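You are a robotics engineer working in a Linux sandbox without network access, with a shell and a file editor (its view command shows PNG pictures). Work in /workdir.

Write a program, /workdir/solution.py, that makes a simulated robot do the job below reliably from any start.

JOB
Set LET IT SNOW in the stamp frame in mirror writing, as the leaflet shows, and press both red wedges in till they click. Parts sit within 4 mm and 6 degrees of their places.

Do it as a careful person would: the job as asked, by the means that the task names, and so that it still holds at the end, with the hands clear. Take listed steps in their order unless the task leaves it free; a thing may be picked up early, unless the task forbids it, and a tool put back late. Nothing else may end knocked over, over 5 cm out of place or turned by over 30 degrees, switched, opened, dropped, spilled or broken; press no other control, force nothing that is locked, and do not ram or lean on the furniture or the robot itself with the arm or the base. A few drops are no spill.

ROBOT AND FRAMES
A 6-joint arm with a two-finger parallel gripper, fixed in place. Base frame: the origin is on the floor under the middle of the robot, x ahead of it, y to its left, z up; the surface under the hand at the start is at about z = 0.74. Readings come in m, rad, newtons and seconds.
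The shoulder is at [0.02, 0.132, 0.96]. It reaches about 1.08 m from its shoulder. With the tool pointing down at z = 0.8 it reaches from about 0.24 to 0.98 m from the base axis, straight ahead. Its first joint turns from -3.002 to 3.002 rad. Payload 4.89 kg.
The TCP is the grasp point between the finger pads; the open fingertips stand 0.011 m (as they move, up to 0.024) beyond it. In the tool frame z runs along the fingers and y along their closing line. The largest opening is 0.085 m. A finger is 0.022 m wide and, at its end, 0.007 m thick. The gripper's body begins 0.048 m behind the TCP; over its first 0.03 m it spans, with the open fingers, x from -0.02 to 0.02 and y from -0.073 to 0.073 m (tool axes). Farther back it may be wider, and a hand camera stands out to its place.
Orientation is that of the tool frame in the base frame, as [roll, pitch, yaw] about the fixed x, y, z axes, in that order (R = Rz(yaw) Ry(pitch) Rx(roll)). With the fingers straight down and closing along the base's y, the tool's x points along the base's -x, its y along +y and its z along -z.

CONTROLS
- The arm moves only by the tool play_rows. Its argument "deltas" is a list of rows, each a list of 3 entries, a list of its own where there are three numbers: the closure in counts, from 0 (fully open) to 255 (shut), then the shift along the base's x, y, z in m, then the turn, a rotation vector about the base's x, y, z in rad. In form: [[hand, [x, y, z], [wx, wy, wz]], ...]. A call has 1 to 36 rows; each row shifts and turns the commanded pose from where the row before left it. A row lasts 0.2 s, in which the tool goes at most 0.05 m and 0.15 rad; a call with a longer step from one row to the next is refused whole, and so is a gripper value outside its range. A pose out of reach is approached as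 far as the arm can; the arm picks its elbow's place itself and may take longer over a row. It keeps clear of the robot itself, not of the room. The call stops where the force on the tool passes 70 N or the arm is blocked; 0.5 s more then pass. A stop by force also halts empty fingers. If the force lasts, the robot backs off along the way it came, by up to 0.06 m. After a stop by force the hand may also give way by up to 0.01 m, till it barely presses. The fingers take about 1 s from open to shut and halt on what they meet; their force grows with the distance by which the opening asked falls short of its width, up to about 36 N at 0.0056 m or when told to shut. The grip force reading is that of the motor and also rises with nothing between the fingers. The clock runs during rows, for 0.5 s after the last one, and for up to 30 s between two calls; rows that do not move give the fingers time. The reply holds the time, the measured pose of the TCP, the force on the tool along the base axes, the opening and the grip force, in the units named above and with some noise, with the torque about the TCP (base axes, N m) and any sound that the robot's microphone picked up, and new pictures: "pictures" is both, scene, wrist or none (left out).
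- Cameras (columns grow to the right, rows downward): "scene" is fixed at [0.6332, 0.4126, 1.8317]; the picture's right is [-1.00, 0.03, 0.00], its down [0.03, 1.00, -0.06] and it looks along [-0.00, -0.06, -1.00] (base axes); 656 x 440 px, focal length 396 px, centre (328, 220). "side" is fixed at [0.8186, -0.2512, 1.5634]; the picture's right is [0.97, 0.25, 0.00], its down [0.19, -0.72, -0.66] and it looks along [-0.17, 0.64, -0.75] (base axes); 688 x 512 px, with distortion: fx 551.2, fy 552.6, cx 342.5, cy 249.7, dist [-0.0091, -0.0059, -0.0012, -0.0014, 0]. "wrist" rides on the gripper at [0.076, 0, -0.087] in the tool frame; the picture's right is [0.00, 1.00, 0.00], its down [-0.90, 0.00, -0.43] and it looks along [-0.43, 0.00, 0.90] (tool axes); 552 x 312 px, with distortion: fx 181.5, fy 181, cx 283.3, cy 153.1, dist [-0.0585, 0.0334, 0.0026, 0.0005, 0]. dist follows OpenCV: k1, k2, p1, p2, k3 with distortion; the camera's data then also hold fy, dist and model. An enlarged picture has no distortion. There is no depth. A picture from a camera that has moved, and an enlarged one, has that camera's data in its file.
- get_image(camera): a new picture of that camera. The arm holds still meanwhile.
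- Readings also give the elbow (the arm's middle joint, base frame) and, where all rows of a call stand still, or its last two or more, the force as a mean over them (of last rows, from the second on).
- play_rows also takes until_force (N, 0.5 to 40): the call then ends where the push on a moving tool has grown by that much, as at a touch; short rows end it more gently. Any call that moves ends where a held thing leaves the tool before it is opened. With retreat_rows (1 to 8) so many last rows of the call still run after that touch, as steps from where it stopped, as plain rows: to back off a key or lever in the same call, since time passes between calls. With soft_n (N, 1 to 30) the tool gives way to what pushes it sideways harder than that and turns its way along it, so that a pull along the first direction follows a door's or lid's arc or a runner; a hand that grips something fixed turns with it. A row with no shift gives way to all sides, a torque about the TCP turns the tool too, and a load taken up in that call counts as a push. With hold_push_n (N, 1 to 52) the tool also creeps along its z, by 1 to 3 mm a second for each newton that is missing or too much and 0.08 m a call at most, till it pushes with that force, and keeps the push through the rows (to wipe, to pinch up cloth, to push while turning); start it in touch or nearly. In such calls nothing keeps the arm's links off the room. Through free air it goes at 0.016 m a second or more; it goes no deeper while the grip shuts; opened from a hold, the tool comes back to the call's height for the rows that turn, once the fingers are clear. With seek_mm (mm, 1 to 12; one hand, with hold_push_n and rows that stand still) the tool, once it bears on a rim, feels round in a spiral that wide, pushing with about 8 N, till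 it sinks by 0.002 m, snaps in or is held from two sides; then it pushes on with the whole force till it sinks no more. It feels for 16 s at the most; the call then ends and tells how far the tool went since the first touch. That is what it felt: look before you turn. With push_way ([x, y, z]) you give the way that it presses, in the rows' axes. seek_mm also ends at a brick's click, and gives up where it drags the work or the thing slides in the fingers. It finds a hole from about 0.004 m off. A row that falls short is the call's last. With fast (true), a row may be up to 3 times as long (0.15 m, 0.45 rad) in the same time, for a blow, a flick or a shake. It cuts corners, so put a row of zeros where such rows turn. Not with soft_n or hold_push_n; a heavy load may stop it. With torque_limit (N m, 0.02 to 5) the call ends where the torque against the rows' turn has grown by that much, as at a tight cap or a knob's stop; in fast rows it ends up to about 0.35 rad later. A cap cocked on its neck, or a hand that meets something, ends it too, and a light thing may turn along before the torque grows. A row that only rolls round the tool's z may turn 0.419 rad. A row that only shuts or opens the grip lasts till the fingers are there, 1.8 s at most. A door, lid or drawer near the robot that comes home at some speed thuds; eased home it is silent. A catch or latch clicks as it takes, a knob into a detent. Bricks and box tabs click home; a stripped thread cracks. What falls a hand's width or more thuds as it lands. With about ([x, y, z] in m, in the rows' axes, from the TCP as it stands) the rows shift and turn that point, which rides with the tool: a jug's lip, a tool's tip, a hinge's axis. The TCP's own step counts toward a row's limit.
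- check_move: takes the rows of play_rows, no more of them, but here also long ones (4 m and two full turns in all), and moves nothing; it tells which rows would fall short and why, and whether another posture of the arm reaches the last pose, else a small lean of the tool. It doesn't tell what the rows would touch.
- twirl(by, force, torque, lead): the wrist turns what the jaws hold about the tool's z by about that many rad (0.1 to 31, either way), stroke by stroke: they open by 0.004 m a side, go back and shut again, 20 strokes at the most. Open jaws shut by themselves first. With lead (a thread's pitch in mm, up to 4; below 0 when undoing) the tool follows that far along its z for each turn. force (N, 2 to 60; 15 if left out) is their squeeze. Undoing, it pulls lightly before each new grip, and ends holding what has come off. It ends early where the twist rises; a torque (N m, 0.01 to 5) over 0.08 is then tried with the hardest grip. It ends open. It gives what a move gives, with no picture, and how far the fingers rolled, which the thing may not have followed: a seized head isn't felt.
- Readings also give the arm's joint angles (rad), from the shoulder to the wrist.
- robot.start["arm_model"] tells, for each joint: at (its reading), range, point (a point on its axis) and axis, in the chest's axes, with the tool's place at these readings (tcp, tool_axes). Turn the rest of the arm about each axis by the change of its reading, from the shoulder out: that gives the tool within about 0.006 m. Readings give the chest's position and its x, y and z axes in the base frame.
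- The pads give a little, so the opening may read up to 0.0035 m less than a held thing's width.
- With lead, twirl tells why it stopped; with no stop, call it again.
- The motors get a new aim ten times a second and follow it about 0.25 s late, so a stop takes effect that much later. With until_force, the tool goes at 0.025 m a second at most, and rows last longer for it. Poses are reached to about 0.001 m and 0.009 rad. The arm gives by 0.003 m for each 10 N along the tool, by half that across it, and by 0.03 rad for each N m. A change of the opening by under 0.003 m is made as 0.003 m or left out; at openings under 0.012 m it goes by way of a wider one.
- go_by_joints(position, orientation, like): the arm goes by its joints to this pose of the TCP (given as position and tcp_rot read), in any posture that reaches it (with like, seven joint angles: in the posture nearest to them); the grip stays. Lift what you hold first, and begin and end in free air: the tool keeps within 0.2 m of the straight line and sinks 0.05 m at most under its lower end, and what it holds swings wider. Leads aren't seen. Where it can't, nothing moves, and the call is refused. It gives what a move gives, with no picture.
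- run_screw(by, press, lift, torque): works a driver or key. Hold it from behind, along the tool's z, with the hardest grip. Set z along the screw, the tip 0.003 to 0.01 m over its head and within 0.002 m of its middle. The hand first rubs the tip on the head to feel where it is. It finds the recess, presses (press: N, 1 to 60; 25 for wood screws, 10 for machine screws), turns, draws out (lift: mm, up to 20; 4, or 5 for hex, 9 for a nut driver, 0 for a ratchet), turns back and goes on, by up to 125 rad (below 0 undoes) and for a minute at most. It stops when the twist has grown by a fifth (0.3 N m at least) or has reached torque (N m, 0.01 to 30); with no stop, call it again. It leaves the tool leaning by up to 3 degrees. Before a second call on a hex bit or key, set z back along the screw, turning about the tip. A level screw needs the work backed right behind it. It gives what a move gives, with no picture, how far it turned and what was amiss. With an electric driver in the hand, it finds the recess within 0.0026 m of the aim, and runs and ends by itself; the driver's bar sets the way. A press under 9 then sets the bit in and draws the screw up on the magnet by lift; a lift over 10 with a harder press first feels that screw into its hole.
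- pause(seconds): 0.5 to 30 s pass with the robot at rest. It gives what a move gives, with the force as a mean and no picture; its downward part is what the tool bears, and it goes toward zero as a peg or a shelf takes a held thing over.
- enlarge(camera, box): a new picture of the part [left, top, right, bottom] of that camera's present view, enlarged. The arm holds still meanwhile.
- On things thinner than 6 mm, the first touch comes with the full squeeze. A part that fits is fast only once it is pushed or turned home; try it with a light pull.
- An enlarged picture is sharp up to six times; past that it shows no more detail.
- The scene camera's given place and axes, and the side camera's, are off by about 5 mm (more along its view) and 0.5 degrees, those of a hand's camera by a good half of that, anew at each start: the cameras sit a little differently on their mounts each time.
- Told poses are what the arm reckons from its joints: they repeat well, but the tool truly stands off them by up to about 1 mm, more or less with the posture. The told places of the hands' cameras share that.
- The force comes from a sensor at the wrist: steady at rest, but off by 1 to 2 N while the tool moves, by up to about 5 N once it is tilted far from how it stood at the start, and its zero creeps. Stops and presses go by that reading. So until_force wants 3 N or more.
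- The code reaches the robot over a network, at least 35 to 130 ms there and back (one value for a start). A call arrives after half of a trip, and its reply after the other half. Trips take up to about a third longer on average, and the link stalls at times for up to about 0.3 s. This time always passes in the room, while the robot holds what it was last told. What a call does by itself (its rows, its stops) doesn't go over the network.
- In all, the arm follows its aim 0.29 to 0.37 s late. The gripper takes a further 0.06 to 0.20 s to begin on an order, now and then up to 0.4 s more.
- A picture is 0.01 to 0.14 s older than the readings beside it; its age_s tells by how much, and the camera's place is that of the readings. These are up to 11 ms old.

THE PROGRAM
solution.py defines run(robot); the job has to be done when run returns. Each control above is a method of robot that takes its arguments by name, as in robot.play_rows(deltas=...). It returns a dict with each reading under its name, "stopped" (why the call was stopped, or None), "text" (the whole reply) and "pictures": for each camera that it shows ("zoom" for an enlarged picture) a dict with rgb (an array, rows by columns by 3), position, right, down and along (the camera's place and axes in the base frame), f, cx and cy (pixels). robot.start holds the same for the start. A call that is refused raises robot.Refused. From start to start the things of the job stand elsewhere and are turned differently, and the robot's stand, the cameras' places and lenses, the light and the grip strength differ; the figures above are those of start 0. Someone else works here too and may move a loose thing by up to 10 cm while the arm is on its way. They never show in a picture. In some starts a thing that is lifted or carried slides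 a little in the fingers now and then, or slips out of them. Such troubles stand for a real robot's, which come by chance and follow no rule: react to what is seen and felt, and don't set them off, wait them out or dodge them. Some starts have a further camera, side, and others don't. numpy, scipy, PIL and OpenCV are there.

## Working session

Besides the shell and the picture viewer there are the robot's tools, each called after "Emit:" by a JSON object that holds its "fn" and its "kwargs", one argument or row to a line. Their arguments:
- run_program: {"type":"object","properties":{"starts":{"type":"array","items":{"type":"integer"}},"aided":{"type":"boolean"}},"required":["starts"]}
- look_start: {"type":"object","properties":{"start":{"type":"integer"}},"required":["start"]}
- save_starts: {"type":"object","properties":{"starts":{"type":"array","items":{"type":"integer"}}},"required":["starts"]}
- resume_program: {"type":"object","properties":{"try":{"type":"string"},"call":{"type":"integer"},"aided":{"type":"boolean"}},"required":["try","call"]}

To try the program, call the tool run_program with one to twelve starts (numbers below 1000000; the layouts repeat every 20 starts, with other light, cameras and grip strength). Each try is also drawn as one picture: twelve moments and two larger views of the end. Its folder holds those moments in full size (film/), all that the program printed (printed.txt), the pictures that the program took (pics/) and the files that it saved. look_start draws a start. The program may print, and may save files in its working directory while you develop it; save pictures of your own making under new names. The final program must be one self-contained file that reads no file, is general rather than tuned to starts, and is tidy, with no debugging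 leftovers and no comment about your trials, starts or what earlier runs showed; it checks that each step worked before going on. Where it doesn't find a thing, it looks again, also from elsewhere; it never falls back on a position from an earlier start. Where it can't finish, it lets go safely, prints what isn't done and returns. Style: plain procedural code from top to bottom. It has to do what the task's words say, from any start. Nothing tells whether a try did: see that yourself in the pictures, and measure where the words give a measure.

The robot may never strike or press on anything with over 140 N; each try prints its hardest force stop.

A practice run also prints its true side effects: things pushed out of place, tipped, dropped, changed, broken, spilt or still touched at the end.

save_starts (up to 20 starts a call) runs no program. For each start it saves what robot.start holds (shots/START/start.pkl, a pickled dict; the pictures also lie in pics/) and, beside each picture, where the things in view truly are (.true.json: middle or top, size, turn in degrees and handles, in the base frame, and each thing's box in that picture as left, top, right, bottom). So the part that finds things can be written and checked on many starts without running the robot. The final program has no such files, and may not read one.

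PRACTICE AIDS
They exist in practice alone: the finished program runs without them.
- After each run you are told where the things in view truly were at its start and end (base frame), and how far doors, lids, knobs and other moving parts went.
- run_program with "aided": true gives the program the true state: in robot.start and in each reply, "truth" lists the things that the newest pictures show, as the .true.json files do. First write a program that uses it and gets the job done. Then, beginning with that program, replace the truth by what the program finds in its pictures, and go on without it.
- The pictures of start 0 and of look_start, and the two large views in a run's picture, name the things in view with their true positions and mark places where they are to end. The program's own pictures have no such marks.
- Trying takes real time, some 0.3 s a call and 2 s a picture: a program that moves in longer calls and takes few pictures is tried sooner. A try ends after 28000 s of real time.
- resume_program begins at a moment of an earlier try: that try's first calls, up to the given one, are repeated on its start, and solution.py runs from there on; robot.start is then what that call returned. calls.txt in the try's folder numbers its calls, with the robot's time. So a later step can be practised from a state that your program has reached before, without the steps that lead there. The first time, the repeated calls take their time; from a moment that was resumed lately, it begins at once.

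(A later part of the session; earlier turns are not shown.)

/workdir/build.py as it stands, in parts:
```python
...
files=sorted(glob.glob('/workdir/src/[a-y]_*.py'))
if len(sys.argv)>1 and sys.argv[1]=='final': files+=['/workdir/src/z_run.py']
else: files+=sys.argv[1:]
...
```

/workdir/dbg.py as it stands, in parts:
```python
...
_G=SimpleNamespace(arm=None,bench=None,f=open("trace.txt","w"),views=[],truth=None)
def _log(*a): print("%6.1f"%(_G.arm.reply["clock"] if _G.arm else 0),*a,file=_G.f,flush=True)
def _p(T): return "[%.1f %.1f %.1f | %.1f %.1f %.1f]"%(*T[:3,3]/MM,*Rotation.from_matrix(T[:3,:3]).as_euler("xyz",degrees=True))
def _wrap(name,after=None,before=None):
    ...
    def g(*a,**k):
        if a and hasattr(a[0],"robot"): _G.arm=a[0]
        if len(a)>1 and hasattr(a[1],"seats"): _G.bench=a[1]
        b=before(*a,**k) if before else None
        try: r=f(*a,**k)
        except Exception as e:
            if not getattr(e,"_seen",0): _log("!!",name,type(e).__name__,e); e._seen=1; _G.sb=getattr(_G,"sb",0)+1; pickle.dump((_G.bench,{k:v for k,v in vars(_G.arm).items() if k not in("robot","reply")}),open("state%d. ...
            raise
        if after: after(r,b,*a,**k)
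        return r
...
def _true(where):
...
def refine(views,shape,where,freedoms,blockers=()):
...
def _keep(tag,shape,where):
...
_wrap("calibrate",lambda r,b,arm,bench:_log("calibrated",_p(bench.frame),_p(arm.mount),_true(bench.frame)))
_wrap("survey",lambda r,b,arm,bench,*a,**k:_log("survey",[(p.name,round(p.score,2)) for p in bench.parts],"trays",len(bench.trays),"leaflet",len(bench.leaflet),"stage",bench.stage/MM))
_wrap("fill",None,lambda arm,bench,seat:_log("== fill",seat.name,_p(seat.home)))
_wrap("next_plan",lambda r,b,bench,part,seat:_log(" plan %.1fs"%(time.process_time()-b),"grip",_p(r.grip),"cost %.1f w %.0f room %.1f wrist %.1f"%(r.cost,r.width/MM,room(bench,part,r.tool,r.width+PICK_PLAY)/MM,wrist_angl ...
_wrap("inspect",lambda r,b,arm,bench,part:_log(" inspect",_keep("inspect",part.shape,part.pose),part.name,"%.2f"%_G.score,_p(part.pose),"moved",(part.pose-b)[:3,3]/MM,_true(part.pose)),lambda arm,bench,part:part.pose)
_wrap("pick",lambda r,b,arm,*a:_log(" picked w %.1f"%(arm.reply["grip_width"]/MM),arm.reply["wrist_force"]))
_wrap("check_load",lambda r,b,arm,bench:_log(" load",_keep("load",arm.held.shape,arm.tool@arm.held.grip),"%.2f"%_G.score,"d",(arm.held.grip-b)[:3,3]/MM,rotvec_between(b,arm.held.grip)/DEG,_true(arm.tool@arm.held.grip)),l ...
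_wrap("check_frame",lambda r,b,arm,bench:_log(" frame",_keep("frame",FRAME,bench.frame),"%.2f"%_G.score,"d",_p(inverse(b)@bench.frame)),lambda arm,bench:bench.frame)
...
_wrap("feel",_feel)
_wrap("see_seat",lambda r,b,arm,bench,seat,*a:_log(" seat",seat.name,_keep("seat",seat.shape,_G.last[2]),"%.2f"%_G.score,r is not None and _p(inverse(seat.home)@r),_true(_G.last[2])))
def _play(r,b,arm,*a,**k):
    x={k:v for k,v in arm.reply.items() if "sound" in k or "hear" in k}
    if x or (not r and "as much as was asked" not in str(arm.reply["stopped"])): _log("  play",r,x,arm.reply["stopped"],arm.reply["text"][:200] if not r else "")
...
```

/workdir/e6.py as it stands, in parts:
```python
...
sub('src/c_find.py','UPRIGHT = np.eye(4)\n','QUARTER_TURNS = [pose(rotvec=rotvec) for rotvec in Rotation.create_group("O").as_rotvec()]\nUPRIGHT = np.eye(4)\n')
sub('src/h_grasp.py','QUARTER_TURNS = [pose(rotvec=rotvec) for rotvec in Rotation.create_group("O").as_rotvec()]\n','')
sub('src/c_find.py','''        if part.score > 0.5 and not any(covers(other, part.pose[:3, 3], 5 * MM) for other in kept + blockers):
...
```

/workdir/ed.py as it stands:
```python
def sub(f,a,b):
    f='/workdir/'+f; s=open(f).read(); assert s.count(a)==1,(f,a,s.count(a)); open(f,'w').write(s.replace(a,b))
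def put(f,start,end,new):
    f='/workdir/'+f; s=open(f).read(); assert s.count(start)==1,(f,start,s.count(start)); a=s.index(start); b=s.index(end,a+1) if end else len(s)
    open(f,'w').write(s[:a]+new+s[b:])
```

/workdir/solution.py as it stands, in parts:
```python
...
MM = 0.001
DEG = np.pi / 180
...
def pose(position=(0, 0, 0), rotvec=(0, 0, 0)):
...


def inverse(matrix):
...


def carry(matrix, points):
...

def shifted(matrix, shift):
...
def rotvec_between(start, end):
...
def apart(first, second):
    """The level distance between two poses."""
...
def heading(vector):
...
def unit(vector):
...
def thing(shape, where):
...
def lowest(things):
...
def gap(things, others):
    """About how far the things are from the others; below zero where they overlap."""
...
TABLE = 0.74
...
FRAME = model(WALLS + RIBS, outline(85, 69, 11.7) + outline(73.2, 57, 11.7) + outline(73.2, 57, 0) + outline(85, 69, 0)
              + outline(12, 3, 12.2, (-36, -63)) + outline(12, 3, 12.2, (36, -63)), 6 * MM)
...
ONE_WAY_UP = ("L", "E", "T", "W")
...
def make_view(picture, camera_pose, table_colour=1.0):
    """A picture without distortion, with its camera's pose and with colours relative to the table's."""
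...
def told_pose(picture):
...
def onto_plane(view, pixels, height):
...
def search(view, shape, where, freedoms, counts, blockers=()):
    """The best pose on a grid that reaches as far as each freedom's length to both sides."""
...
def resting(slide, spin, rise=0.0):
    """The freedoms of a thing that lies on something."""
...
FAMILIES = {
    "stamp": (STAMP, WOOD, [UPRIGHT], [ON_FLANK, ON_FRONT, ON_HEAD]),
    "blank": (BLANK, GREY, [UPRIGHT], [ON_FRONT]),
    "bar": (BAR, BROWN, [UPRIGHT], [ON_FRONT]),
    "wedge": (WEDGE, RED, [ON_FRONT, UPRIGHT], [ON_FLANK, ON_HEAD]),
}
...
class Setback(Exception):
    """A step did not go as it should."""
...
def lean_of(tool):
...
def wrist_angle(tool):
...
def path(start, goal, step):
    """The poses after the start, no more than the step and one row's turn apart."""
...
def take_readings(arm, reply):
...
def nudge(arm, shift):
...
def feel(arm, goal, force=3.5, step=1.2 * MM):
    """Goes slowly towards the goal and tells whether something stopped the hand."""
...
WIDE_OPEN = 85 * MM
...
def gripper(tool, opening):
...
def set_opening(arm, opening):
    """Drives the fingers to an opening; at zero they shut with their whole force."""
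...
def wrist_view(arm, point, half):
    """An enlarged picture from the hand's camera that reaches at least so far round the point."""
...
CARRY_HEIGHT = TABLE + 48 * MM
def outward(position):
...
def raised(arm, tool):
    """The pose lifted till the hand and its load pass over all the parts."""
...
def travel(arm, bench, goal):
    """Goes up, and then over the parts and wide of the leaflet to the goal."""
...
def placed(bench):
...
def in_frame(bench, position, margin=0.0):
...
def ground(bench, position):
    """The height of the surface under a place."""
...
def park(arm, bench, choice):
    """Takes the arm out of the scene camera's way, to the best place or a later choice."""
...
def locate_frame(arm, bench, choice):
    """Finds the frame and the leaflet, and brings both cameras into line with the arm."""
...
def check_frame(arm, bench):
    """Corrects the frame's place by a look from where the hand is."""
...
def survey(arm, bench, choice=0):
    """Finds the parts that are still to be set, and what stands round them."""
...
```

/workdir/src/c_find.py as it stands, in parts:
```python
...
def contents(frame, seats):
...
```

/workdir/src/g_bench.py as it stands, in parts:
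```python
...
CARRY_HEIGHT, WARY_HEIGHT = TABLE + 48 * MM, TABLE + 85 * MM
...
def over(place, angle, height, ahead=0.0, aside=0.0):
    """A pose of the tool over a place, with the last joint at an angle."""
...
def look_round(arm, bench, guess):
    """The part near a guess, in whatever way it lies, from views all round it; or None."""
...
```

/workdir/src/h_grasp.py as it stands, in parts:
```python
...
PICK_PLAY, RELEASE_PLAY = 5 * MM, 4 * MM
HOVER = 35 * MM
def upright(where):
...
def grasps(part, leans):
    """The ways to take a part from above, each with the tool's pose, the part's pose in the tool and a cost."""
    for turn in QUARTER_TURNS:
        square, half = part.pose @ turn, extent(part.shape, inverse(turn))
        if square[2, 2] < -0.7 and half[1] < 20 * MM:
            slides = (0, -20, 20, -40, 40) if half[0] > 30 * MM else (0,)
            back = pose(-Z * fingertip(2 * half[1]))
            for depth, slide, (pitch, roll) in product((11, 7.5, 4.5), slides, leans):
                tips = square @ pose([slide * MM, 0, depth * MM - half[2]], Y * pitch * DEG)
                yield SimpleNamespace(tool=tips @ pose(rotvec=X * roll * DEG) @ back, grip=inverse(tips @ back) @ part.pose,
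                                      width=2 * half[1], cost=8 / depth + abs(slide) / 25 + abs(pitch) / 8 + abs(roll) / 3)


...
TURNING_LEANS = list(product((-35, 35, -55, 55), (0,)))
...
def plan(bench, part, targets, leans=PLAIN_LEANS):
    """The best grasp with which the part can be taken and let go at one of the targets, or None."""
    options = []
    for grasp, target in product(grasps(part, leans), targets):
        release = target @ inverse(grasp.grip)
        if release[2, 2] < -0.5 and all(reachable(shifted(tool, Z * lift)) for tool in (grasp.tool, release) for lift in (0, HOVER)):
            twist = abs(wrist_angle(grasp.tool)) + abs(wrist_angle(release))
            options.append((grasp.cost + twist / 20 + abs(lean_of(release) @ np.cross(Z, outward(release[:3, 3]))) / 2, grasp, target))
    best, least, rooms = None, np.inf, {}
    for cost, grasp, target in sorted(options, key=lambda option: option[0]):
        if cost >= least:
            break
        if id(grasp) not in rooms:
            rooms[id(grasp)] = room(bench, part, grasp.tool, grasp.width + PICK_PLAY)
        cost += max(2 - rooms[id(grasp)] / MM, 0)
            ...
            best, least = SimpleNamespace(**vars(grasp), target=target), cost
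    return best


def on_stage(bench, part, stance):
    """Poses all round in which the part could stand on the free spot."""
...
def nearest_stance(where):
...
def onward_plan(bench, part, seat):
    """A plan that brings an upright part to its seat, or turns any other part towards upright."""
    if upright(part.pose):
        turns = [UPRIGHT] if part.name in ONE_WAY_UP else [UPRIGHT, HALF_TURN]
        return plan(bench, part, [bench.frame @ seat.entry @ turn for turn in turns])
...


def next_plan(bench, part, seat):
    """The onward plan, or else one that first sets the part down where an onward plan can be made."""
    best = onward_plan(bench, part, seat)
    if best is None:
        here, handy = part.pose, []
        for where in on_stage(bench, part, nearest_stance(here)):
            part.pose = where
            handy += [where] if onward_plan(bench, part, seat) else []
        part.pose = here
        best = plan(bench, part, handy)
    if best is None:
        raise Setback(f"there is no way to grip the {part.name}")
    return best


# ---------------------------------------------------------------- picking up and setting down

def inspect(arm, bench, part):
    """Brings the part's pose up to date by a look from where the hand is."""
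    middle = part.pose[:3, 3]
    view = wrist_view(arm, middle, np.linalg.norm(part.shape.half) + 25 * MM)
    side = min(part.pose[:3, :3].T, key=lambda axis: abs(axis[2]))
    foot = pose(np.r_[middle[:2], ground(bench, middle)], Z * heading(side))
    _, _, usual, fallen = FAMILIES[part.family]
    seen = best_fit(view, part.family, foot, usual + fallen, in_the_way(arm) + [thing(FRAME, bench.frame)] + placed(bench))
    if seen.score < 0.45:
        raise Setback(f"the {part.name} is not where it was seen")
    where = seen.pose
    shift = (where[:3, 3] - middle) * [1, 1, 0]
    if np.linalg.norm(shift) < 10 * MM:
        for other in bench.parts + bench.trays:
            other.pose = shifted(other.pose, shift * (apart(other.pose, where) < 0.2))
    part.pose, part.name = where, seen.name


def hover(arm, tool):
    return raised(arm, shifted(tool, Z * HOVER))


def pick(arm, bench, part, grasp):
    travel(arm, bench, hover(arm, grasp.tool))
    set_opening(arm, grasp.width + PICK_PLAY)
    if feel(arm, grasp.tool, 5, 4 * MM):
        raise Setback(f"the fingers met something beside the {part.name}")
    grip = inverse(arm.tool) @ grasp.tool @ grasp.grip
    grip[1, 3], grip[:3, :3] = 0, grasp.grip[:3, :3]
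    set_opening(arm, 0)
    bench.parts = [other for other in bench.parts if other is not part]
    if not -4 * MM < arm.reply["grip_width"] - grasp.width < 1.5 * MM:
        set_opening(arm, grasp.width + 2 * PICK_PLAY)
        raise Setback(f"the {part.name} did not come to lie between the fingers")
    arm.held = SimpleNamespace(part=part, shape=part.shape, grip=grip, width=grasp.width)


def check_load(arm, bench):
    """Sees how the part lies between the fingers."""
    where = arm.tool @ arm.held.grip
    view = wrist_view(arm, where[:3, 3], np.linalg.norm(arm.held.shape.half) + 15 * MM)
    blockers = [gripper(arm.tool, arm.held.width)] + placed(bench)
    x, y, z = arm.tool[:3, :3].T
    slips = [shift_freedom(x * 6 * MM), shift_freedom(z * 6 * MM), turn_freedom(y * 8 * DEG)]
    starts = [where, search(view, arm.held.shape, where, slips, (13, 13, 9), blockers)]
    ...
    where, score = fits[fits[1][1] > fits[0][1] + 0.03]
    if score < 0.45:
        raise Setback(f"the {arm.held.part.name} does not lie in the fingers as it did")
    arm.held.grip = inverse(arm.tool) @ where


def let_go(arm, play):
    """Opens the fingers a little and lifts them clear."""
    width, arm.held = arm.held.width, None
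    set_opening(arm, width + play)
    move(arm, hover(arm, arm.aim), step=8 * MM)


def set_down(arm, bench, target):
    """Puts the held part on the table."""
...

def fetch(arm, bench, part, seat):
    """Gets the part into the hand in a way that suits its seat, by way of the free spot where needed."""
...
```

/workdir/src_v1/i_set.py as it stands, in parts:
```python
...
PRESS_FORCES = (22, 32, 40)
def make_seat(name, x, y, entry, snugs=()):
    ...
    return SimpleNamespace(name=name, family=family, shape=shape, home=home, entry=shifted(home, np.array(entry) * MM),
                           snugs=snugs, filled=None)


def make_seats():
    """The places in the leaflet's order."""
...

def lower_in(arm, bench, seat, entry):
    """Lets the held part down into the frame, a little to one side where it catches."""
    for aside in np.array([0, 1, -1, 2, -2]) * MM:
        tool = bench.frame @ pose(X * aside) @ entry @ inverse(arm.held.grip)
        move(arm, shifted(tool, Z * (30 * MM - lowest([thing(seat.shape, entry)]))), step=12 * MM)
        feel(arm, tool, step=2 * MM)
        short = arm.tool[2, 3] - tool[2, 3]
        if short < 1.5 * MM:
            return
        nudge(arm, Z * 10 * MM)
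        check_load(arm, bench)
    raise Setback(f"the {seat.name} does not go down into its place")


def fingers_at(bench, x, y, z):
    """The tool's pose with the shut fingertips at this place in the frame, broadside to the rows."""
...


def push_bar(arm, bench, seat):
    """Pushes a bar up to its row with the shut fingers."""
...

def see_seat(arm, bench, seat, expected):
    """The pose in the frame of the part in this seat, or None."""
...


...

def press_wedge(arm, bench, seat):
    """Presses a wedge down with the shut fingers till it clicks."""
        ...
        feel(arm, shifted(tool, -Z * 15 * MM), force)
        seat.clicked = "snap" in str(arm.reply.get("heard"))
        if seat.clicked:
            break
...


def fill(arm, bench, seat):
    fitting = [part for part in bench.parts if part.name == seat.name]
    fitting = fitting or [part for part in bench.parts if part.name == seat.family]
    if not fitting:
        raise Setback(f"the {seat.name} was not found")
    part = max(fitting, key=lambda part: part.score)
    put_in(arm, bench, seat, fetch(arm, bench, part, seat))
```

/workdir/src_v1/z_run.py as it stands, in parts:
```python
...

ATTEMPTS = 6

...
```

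```bash
cd /workdir && cat > e7.py <<'EOF'
from ed import *
sub('src/h_grasp.py','''                                      width=2 * half[1], cost=8''','''                                      up=unit(Z - square[:3, 1] * square[2, 1]), width=2 * half[1],
                                      cost=8''')
sub('src/h_grasp.py','''    """The ways to take a part from above, each with the tool's pose, the part's pose in the tool and a cost."""''',
'''    """The ways to take a part from above: the tool's pose, the part's pose in the tool, the way in, and a cost."""''')
sub('src/h_grasp.py','''            options.append((grasp.cost + twist / 20 + abs(lean_of(release) @ np.cross(Z, outward(release[:3, 3]))) / 2, grasp, target))
''','''            sideways = abs(lean_of(release) @ np.cross(Z, outward(release[:3, 3])))
            repeats = sum(np.abs(tool - grasp.tool).max() < 0.05 and apart(tool, grasp.tool) < 5 * MM for tool in bench.tried)
            options.append((grasp.cost + twist / 20 + sideways / 2 + 2 * repeats, grasp, target))
''')
put('src/h_grasp.py','def next_plan(','# ---------------------------------------------------------------- picking','''def next_plan(bench, part, seat):
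    """The onward plan, or else one that sets the part down where an onward plan can be made; or None.

    Without a seat, it is a plan that only takes the part to the free spot.
    """
    best = onward_plan(bench, part, seat) if seat else None
    if best is None:
        here, handy = part.pose, []
        for where in on_stage(bench, part, nearest_stance(here)):
            part.pose = where
            handy += [where] if seat is None or onward_plan(bench, part, seat) else []
        part.pose = here
        best = plan(bench, part, handy) or plan(bench, part, handy, TURNING_LEANS)
    return best


''')
put('src/h_grasp.py','def inspect(','def hover(','''def inspect(arm, bench, part):
    """Brings the part's pose up to date by a look from where the hand is, or else from all round."""
    middle = part.pose[:3, 3]
    view = wrist_view(arm, middle, np.linalg.norm(part.shape.half) + 25 * MM)
    side = min(part.pose[:3, :3].T, key=lambda axis: abs(axis[2]))
    foot = pose(np.r_[middle[:2], ground(bench, middle)], Z * heading(side))
    seen = best_fit(view, part.family, foot, FAMILIES[part.family][2], [thing(FRAME, bench.frame)] + placed(bench))
    if seen.score > 0.7:
        for other in bench.parts + bench.trays:
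            other.pose = shifted(other.pose, (seen.pose[:3, 3] - middle) * [1, 1, 0] * (apart(other.pose, seen.pose) < 0.2))
    else:
        seen = look_round(arm, bench, part)
    if seen is None:
        raise Setback(f"the {part.name} is not where it was seen")
    part.pose, part.name = seen.pose, seen.name


''')
put('src/h_grasp.py','def pick(','def check_load(','''def pick(arm, bench, part, grasp):
    bench.tried.append(grasp.tool)
    near = shifted(grasp.tool, grasp.up * HOVER)
    travel(arm, bench, raised(arm, near))
    set_opening(arm, grasp.width + PICK_PLAY)
    if arm.aim[2, 3] > near[2, 3] + 10 * MM:
        move(arm, near, step=12 * MM)
    if feel(arm, grasp.tool, 5, 4 * MM):
        raise Setback(f"the fingers met something beside the {part.name}")
    grip = inverse(arm.tool) @ grasp.tool @ grasp.grip
    grip[1, 3], grip[:3, :3] = 0, grasp.grip[:3, :3]
    set_opening(arm, 0)
    bench.parts = [other for other in bench.parts if other is not part]
    bench.handled.append(part)
    if not -4 * MM < arm.reply["grip_width"] - grasp.width < 1.5 * MM:
        set_opening(arm, max(grasp.width, arm.reply["grip_width"]) + PICK_PLAY)
        raise Setback(f"the {part.name} did not come to lie between the fingers")
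    arm.held = SimpleNamespace(part=part, shape=part.shape, grip=grip, width=grasp.width)
    arm.safe_height = max([CARRY_HEIGHT] + [carry(other.pose, other.shape.points)[:, 2].max() + 10 * MM for other in bench.parts])


''')
sub('src/h_grasp.py','"""Sees how the part lies between the fingers."""','"""Sees how the part lies between the fingers, and tells whether that could be made out."""')
sub('src/h_grasp.py','''    blockers = [gripper(arm.tool, arm.held.width)] + placed(bench)
''','''    blockers = placed(bench)
''')
sub('src/h_grasp.py','''    if score < 0.45:
        raise Setback(f"the {arm.held.part.name} does not lie in the fingers as it did")
    arm.held.grip = inverse(arm.tool) @ where
''','''    if score > 0.45:
        arm.held.grip = inverse(arm.tool) @ where
    return score > 0.45
''')
sub('src/h_grasp.py','''    width, arm.held = arm.held.width, None
''','''    width, arm.held = max(arm.held.width, arm.reply["grip_width"]), None
''')
sub('src/h_grasp.py','''    check_load(arm, bench)
    tool = target @ inverse(arm.held.grip)
    move(arm, shifted(tool, Z * 8 * MM), step=12 * MM)
    feel(arm, shifted(tool, -Z * 5 * MM))
''','''    leeway = 8 * MM if check_load(arm, bench) else 25 * MM
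    tool = target @ inverse(arm.held.grip)
    move(arm, shifted(tool, Z * leeway), step=12 * MM)
    feel(arm, shifted(tool, -Z * leeway))
''')
put('src/h_grasp.py','def fetch(',None,'''def take(arm, bench, part, seat):
    """Looks at the part from close by and picks it up; gives the pose that it is to be brought to."""
    grasp = next_plan(bench, part, seat)
    travel(arm, bench, hover(arm, grasp.tool if grasp else over(part.pose[:3, 3], 0, 30 * MM)))
    set_opening(arm, WIDE_OPEN)
    inspect(arm, bench, part)
    if seat and part.name not in (seat.name, seat.family):
        raise Setback(f"what was taken for the {seat.name} is the {part.name}")
    grasp = next_plan(bench, part, seat)
    if grasp is None:
        neighbours = [other for other in bench.parts if other is not part and gap([part], [other]) < 20 * MM]
        if seat and neighbours:
            set_down(arm, bench, take(arm, bench, min(neighbours, key=lambda other: gap([part], [other])), None))
        raise Setback(f"there is no room to grip the {part.name}")
    pick(arm, bench, part, grasp)
    return grasp.target


def fetch(arm, bench, part, seat):
    """Gets the part into the hand in a way that suits its seat, by way of the free spot where needed."""
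    for _ in range(5):
        target = take(arm, bench, part, seat)
        if in_frame(bench, target[:3, 3]):
            return target
        set_down(arm, bench, target)
    raise Setback(f"the {part.name} could not be brought upright")
''')
sub('src/h_grasp.py','''    if upright(part.pose):
        turns''','''    if upright(part.pose):
        turns''')

sub('src/i_set.py','snugs=snugs, filled=None)','snugs=snugs, filled=None, clicked=False)')
put('src/i_set.py','def lower_in(','def fingers_at(','''def lower_in(arm, bench, seat, entry):
    """Lets the held part down into the frame, a little to one side where it catches."""
    for aside in np.array([0, 1, -1, 2, -2]) * MM:
        if not check_load(arm, bench):
            raise Setback(f"the {seat.name} does not lie in the fingers as it did")
        tool = bench.frame @ pose(X * aside) @ entry @ inverse(arm.held.grip)
        move(arm, shifted(tool, Z * (30 * MM - lowest([thing(seat.shape, entry)]))), step=12 * MM)
        feel(arm, tool, step=2 * MM)
        if arm.tool[2, 3] - tool[2, 3] < 1.5 * MM:
            return
        nudge(arm, Z * 10 * MM)
    raise Setback(f"the {seat.name} does not go down into its place")


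''')
put('src/i_set.py','def see_seat(','def press_wedge(','''def see_seat(arm, bench, seat):
    """Tells whether the right part sits in the seat the right way round, and notes its pose."""
    home = bench.frame @ seat.home
    view = wrist_view(arm, home[:3, 3], np.linalg.norm(seat.shape.half) + 15 * MM)
    blockers = [thing(FRAME, bench.frame)] + contents(bench.frame, [other for other in bench.seats if other is not seat])
    where = search(view, seat.shape, home, resting(3 * MM, 3 * DEG), (9, 9, 5), blockers)
    part = judged(view, seat.family, *refine([view], seat.shape, where, resting(2 * MM, 2 * DEG), blockers), blockers)
    squareness = part.pose[:3, 0] @ home[:3, 0]
    sits = (part.score > 0.45 and part.name == seat.name and apart(part.pose, home) < 3 * MM
            and (squareness if seat.name in ONE_WAY_UP else abs(squareness)) > np.cos(5 * DEG))
    if sits:
        seat.filled = inverse(bench.frame) @ part.pose
    return sits


def review(arm, bench):
    """Looks over the filled seats from above, and gives those that are amiss from every side."""
    amiss = [seat for seat in bench.seats if seat.filled is not None]
    for angle in (0, 1.6, -1.6):
        if amiss:
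            travel(arm, bench, over(bench.frame[:3, 3], angle, 0.13, 0.025))
            set_opening(arm, WIDE_OPEN)
            check_frame(arm, bench)
            amiss = [seat for seat in amiss if not see_seat(arm, bench, seat)]
    return amiss


def put_in(arm, bench, seat, target):
    """Sets the held part in its seat and checks that it sits there."""
    entry = inverse(bench.frame) @ target
    travel(arm, bench, raised(arm, target @ inverse(arm.held.grip)))
    check_frame(arm, bench)
    lower_in(arm, bench, seat, entry)
    seat.filled = seat.home
    for way in seat.snugs:
        feel(arm, shifted(arm.aim, bench.frame[:3, :3] @ way * 5 * MM), step=0.8 * MM)
    let_go(arm, RELEASE_PLAY)
    if seat.family == "bar":
        push_bar(arm, bench, seat)
        move(arm, hover(arm, arm.aim), step=12 * MM)
    set_opening(arm, WIDE_OPEN)
    if not see_seat(arm, bench, seat) and review(arm, bench):
        raise Setback(f"the {seat.name} does not sit in its place")


''')
sub('src/i_set.py','''        seat.clicked = "snap" in str(arm.reply.get("heard"))
''','''        sunk = force == PRESS_FORCES[-1] and arm.tool[2, 3] < tool[2, 3] + 0.3 * MM
        seat.clicked = "snap" in str(arm.reply.get("heard")) or sunk
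''')
put('src/i_set.py','def fill(',None,'''def fill(arm, bench, seat):
    fitting = ([part for part in bench.parts if part.name == seat.name]
               or [part for part in bench.parts if part.name == seat.family])
    if not fitting:
        raise Setback(f"the {seat.name} was not found")
    latest = bench.handled[-1].pose if bench.handled else bench.frame
    put_in(arm, bench, seat, fetch(arm, bench, min(fitting, key=lambda part: apart(part.pose, latest)), seat))
''')
put('src/z_run.py','ATTEMPTS =',None,'''ATTEMPTS = 20


def put_aside(arm, bench):
    """Empties the hand onto the free spot."""
    if arm.held:
        part = arm.held.part
        poses = on_stage(bench, part, nearest_stance(part.pose))
        set_down(arm, bench, min(poses, key=lambda where: abs(wrist_angle(where @ inverse(arm.held.grip)))))


def take_stock(arm, bench, choice):
    """Finds the loose parts, and takes out of the frame whatever does not sit rightly in it."""
    for _ in range(5):
        arm.safe_height = WARY_HEIGHT
        survey(arm, bench, choice)
        strays = [part for part in bench.parts if in_frame(bench, part.pose[:3, 3], 12 * MM)]
        if strays:
            set_down(arm, bench, take(arm, bench, max(strays, key=lambda part: part.pose[2, 3]), None))
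            continue
        amiss = review(arm, bench)
        if not amiss:
            return
        for seat in amiss:
            seat.filled = None
            bench.handled.append(SimpleNamespace(family=seat.family, shape=seat.shape, pose=bench.frame @ seat.home))
    raise Setback("the frame could not be cleared")


def do_job(arm, bench, choice):
    """Does what is left of the job, beginning with a fresh look at everything."""
    put_aside(arm, bench)
    locate_frame(arm, bench, choice)
    if not any(seat.clicked for seat in bench.seats):
        take_stock(arm, bench, choice)
        for seat in bench.seats:
            if seat.filled is None:
                fill(arm, bench, seat)
        if review(arm, bench):
            raise Setback("not every part sits in its place")
    for seat in bench.seats:
        if seat.family == "wedge" and not seat.clicked:
            press_wedge(arm, bench, seat)
    return review(arm, bench)


def withdraw(arm, bench):
    """Sets down whatever is in the hand, and takes the arm clear."""
    for choice in range(3):
        try:
            put_aside(arm, bench)
            return park(arm, bench, choice)
        except (Setback, arm.robot.Refused) as setback:
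            print(f"Setback: {setback}.")


def run(robot):
    pictures = robot.start["pictures"]
    arm = SimpleNamespace(robot=robot, closure=0, held=None, table_colour=1.0, calibrated=False, safe_height=WARY_HEIGHT)
    take_readings(arm, robot.start)
    arm.aim = arm.tool
    arm.mount = inverse(arm.tool) @ told_pose(pictures["wrist"])
    scene = make_view(pictures["scene"], told_pose(pictures["scene"]))
    bench = SimpleNamespace(scene_pose=scene.pose, middle=onto_plane(scene, scene.centre, TABLE), seats=make_seats(),
                            leaflet=[], handled=[], tried=[], random=np.random.default_rng(0))
    amiss = []
    for attempt in range(ATTEMPTS):
        try:
            amiss = do_job(arm, bench, attempt)
            break
        except (Setback, robot.Refused) as setback:
            print(f"Setback: {setback}.")
            arm.safe_height = WARY_HEIGHT
    withdraw(arm, bench)
    undone = [f"the {seat.name} is not in its place" for seat in bench.seats if seat.filled is None]
    undone += [f"the {seat.name} may be out of place" for seat in amiss]
    undone += ["a wedge has not clicked" for seat in bench.seats if seat.family == "wedge" and not seat.clicked]
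    print(f"Not done: {'; '.join(undone)}." if undone else "LET IT SNOW is set and both wedges have clicked.")
''')

# ---- dbg
sub('dbg.py','''            if not getattr(e,"_seen",0): _log("!!",name,type(e).__name__,e);''','''            if not getattr(e,"_seen",0): _log("!!",name,type(e).__name__,e,"#%d"%getattr(_G,"n",0));''')
put('dbg.py','_wrap("see_seat"','def _play(','''_jd=judged
def judged(*a):
    r=_jd(*a); _G.part=r; return r
_bf=best_fit
def best_fit(*a):
    r=_bf(*a); _G.best=r; return r
def _seat(r,b,arm,bench,seat):
    tag=_keep("seat",seat.shape,_G.part.pose); t="%s %s %.2f/%.2f"%(seat.name,tag,_G.score,_G.part.score)
    if getattr(_G,"rev",None) is not None and r: _G.rev.append("%s%s:%.2f"%(seat.name[:2],tag,_G.part.score))
    else: _log(" seat",t,r,_G.part.name,_p(inverse(bench.frame@seat.home)@_G.part.pose),_true(_G.part.pose))
_wrap("see_seat",_seat)
def _rev0(*a): _G.rev=[]
def _rev(r,*a): _log("review",*_G.rev,"AMISS" if r else "",[s.name for s in r]); _G.rev=None
_wrap("review",_rev,_rev0)
def _stray(r,b,views,guess,floor,known,random):
    _G.strays=getattr(_G,"strays",0)+1
    pickle.dump(([dict(vars(v),rgb=v.rgb.astype(np.float16)) for v in views],guess.family,guess.pose,floor,known,r.pose,_G.truth,_G.bench.frame),open("stray%d.pkl"%_G.strays,"wb"))
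    _log(" STRAY%d %.1fs"%(_G.strays,time.process_time()-b),guess.family,r.name,"%.2f"%r.score,_p(r.pose),_true(r.pose))
_wrap("find_stray",_stray,lambda *a:time.process_time())
_wrap("take"); _wrap("do_job"); _wrap("press_wedge")
''')
sub('dbg.py','''part.name,"%.2f"%_G.score,_p(part.pose)''','''part.name,"%.2f"%_G.best.score,_p(part.pose)''')
sub('dbg.py','''lambda r,b,bench,part,seat:_log(" plan %.1fs"''','''lambda r,b,bench,part,seat:_log(" NO PLAN",_p(part.pose)) if r is None else _log(" plan %.1fs"''')
sub('dbg.py','''_log(" load",_keep("load",arm.held.shape,arm.tool@arm.held.grip),"%.2f"%_G.score''','''_log(" load",_keep("load",arm.held.shape,arm.tool@arm.held.grip),"%.2f"%_G.score if r else "BAD"''')
sub('dbg.py','''_log("survey",[(p.name,round(p.score,2)) for p in bench.parts]''','''_log("survey",*["%s:%.2f"%(p.name[:3],p.score) for p in bench.parts]''')
open('/workdir/drop.py','w').write('''

# ======== development only: parts are let fall on the way, to practise recovery ========
_rng=np.random.default_rng()
_move=move
def move(arm,goal,step=0.04):
    if arm.held and step>0.03 and np.linalg.norm((goal-arm.aim)[:2,3])>0.08 and _rng.random()<0.3 and getattr(_G,"drops",0)<5:
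        _G.drops=getattr(_G,"drops",0)+1
        P=path(arm.aim,goal,step); k=max(2,int(round(len(P)*_rng.uniform(0.3,1)**0.6))); P=P[:k]
        c=int((85.4*MM-arm.held.width-12*MM)/(0.334*MM))
        rows=[[255 if i<k-1 else c,(b-a)[:3,3].tolist(),rotvec_between(a,b).tolist()] for i,(a,b) in enumerate(zip([arm.aim]+P,P))]
        take_readings(arm,arm.robot.play_rows(deltas=rows)); arm.aim=arm.tool
        arm.held.part.pose=arm.tool@arm.held.grip
        _log("DROP",arm.held.part.name,_p(inverse(_G.bench.frame)@arm.held.part.pose)); arm.closure=c; arm.held=None
        raise Setback("let fall")
    _move(arm,goal,step)
''')
EOF
python3 e7.py && python3 build.py src/z_run.py dbg.py drop.py && python3 -m pyflakes solution.py 2>&1 | head; python3 -c "import solution"; cat t4.py | head -30
```

```text
python3.13: No module named pyflakes
exec(open('dev.py').read())
import sys
NAME=lambda n:'bar' if 'bar' in n else 'wedge' if 'wedge' in n else 'blank' if 'blank' in n else 'snowflake' if 'snow' in n else n.split()[1].upper()
ims=[]
for s in map(int,sys.argv[1:]) if len(sys.argv)>1 else range(20):
    w,v,T=survey(s); mid=onto_plane(v,v.centre,TABLE)
    v.rgb/=table_colour(v,mid,.3)
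    t0=time.time(); F=find_frame(v,mid,0.3); t1=time.time(); L=find_leaflet(v,mid)
    if F is None: print(s,'no frame'); continue
    F0=pose([*T[0]['centre'][:2],0.746],Z*T[0]['yaw']*DEG); dz=F[2,3]-0.746; v.pose=shifted(v.pose,(F0-F)[:3,3]); F=shifted(F,(F0-F)[:3,3]); off=0; L=find_leaflet(v,F[:3,3]-Z*FLOOR)
    P=[p for f,c in zip(FAMILIES,(11,1,2,2)) for p in find_parts(v,F[:3,3]-Z*.001,0.55,f,FAMILIES[f][2],L,[])[:c]]; t2=time.time()
    msg=[];errs=[];used=set()
    for t in T[1:]:
        c=[(np.linalg.norm((p.pose[:3,3]-off-t['centre'])[:2]),i) for i,p in enumerate(P) if p.name==NAME(t['name'])]
        if not c or min(c)[0]>.012: msg.append('MISS '+t['name']); continue
        d,i=min(c); p=P[i]; used.add(i); errs.append((d,p.score))
        dy=wrap(heading(p.pose[:3,0])-t['yaw']*DEG)/DEG
        if p.name not in ONE_WAY_UP and not(p.name=='wedge' and t['tilt']): dy=(dy+90)%180-90
        if p.name=='wedge':
            dy=(dy+90)%180-90
            if (abs(p.pose[2,2])<.5)!=(t['tilt']>45): msg.append('STANCE')
        if abs(dy)>4: msg.append('yaw %s %.0f'%(p.name,dy))
    extra=[(p.name,round(p.score,2)) for i,p in enumerate(P) if i not in used]
    errs=np.array(errs)
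    print(s,'F %.1f'%(wrap(heading(F[:3,0])-T[0]['yaw']*DEG)/DEG),'dz %.0f'%(dz*1000),'leaf',[int(1000*np.ptp(l.shape.solids[0].corners[:,0])) for l in L],[(p.name,'%.2f'%p.score) for p in P if p.score<.8],'maxerr %.1f minscore %.2f'%(errs[:,0].max()*1000,errs[:,1].min()),msg,len(P),'t %.1f %.1f'%(t1-t0,t2-t1))
    im=draw(w['rgb'],v,[(FRAME,F,'')]+[(p.shape,p.pose,p.name) for p in P])
    for sol,pl in [(l.shape.solids,l.pose) for l in L]:
        c=project(v,carry(pl,sol[0].corners[[2,3,7,6]])); cv2.polylines(im,[np.int32(c)],True,(255,0,255),6)
    ims.append(cv2.resize(im,(492,330),interpolation=cv2.INTER_AREA))
save(ims,cols=4)
```

```bash
cd /workdir && sed -i 's/find_frame(v,mid,0.3)/find_frame(v,mid,0.4,[])/; s/^    msg=\[\];errs/    msg=[len(find_trays(v,F[:3,3]-Z*FLOOR))];errs/' t4.py && (python3 t4.py 0 1 2 3 4 5 6 7 8 9 > o1.txt & python3 t4.py 10 11 12 13 14 15 16 17 18 19 > o2.txt; wait; cat o1.txt o2.txt | cut -c1-170)
```

```text
0 F -0.3 dz -5 leaf [431] [] maxerr 1.7 minscore 0.88 [2] 16 t 0.8 6.4
1 F 0.1 dz -1 leaf [465] [] maxerr 2.7 minscore 0.87 [2] 16 t 0.7 7.6
2 F -0.9 dz 12 leaf [431] [] maxerr 5.1 minscore 0.87 [2] 16 t 1.0 6.4
3 F -0.1 dz -1 leaf [431] [] maxerr 1.4 minscore 0.92 [2] 16 t 0.7 6.4
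4 F 0.4 dz 4 leaf [430] [('wedge', '0.64')] maxerr 1.5 minscore 0.87 [2] 16 t 0.8 6.4
5 F -0.1 dz 7 leaf [430] [('wedge', '0.78')] maxerr 2.8 minscore 0.82 [2] 16 t 0.8 6.2
6 F -0.3 dz 4 leaf [431] [('wedge', '0.76')] maxerr 2.7 minscore 0.83 [2] 16 t 0.8 6.5
7 F -0.2 dz -0 leaf [430] [] maxerr 2.5 minscore 0.87 [2] 16 t 0.8 6.2
8 F 0.5 dz 10 leaf [431] [('wedge', '0.78')] maxerr 1.8 minscore 0.78 [2] 16 t 1.0 6.4
9 F -0.8 dz -6 leaf [434] [('O', '0.77')] maxerr 3.1 minscore 0.77 [2] 16 t 0.7 6.5
10 F 0.1 dz 12 leaf [430] [('O', '0.72'), ('wedge', '0.71')] maxerr 2.6 minscore 0.72 [2] 16 t 0.9 6.9
11 F 0.1 dz 2 leaf [432] [('bar', '0.78')] maxerr 2.2 minscore 0.78 [2] 16 t 0.8 6.5
12 F 0.1 dz 10 leaf [435] [('bar', '0.79'), ('wedge', '0.80'), ('wedge', '0.75')] maxerr 2.6 minscore 0.79 [2] 16 t 0.9 6.7
13 F -0.1 dz 0 leaf [463] [('L', '0.79'), ('snowflake', '0.78'), ('wedge', '0.70')] maxerr 1.9 minscore 0.78 [2] 16 t 0.8 6.3
14 F 0.9 dz 3 leaf [433] [] maxerr 4.7 minscore 0.89 [2] 16 t 0.7 6.3
15 F 0.2 dz -8 leaf [431] [('wedge', '0.78')] maxerr 3.2 minscore 0.81 [2] 16 t 0.7 6.3
16 F -0.3 dz -0 leaf [431] [] maxerr 2.7 minscore 0.83 [2] 16 t 0.7 6.0
17 F 0.4 dz 12 leaf [431] [] maxerr 1.7 minscore 0.91 [2] 16 t 0.7 6.7
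18 F 0.4 dz 5 leaf [430] [('snowflake', '0.76'), ('blank', '0.75'), ('wedge', '0.80')] maxerr 3.5 minscore 0.75 [2] 16 t 0.8 6.6
19 F 0.3 dz 6 leaf [431] [] maxerr 1.2 minscore 0.86 [2] 16 t 0.8 7.0
```

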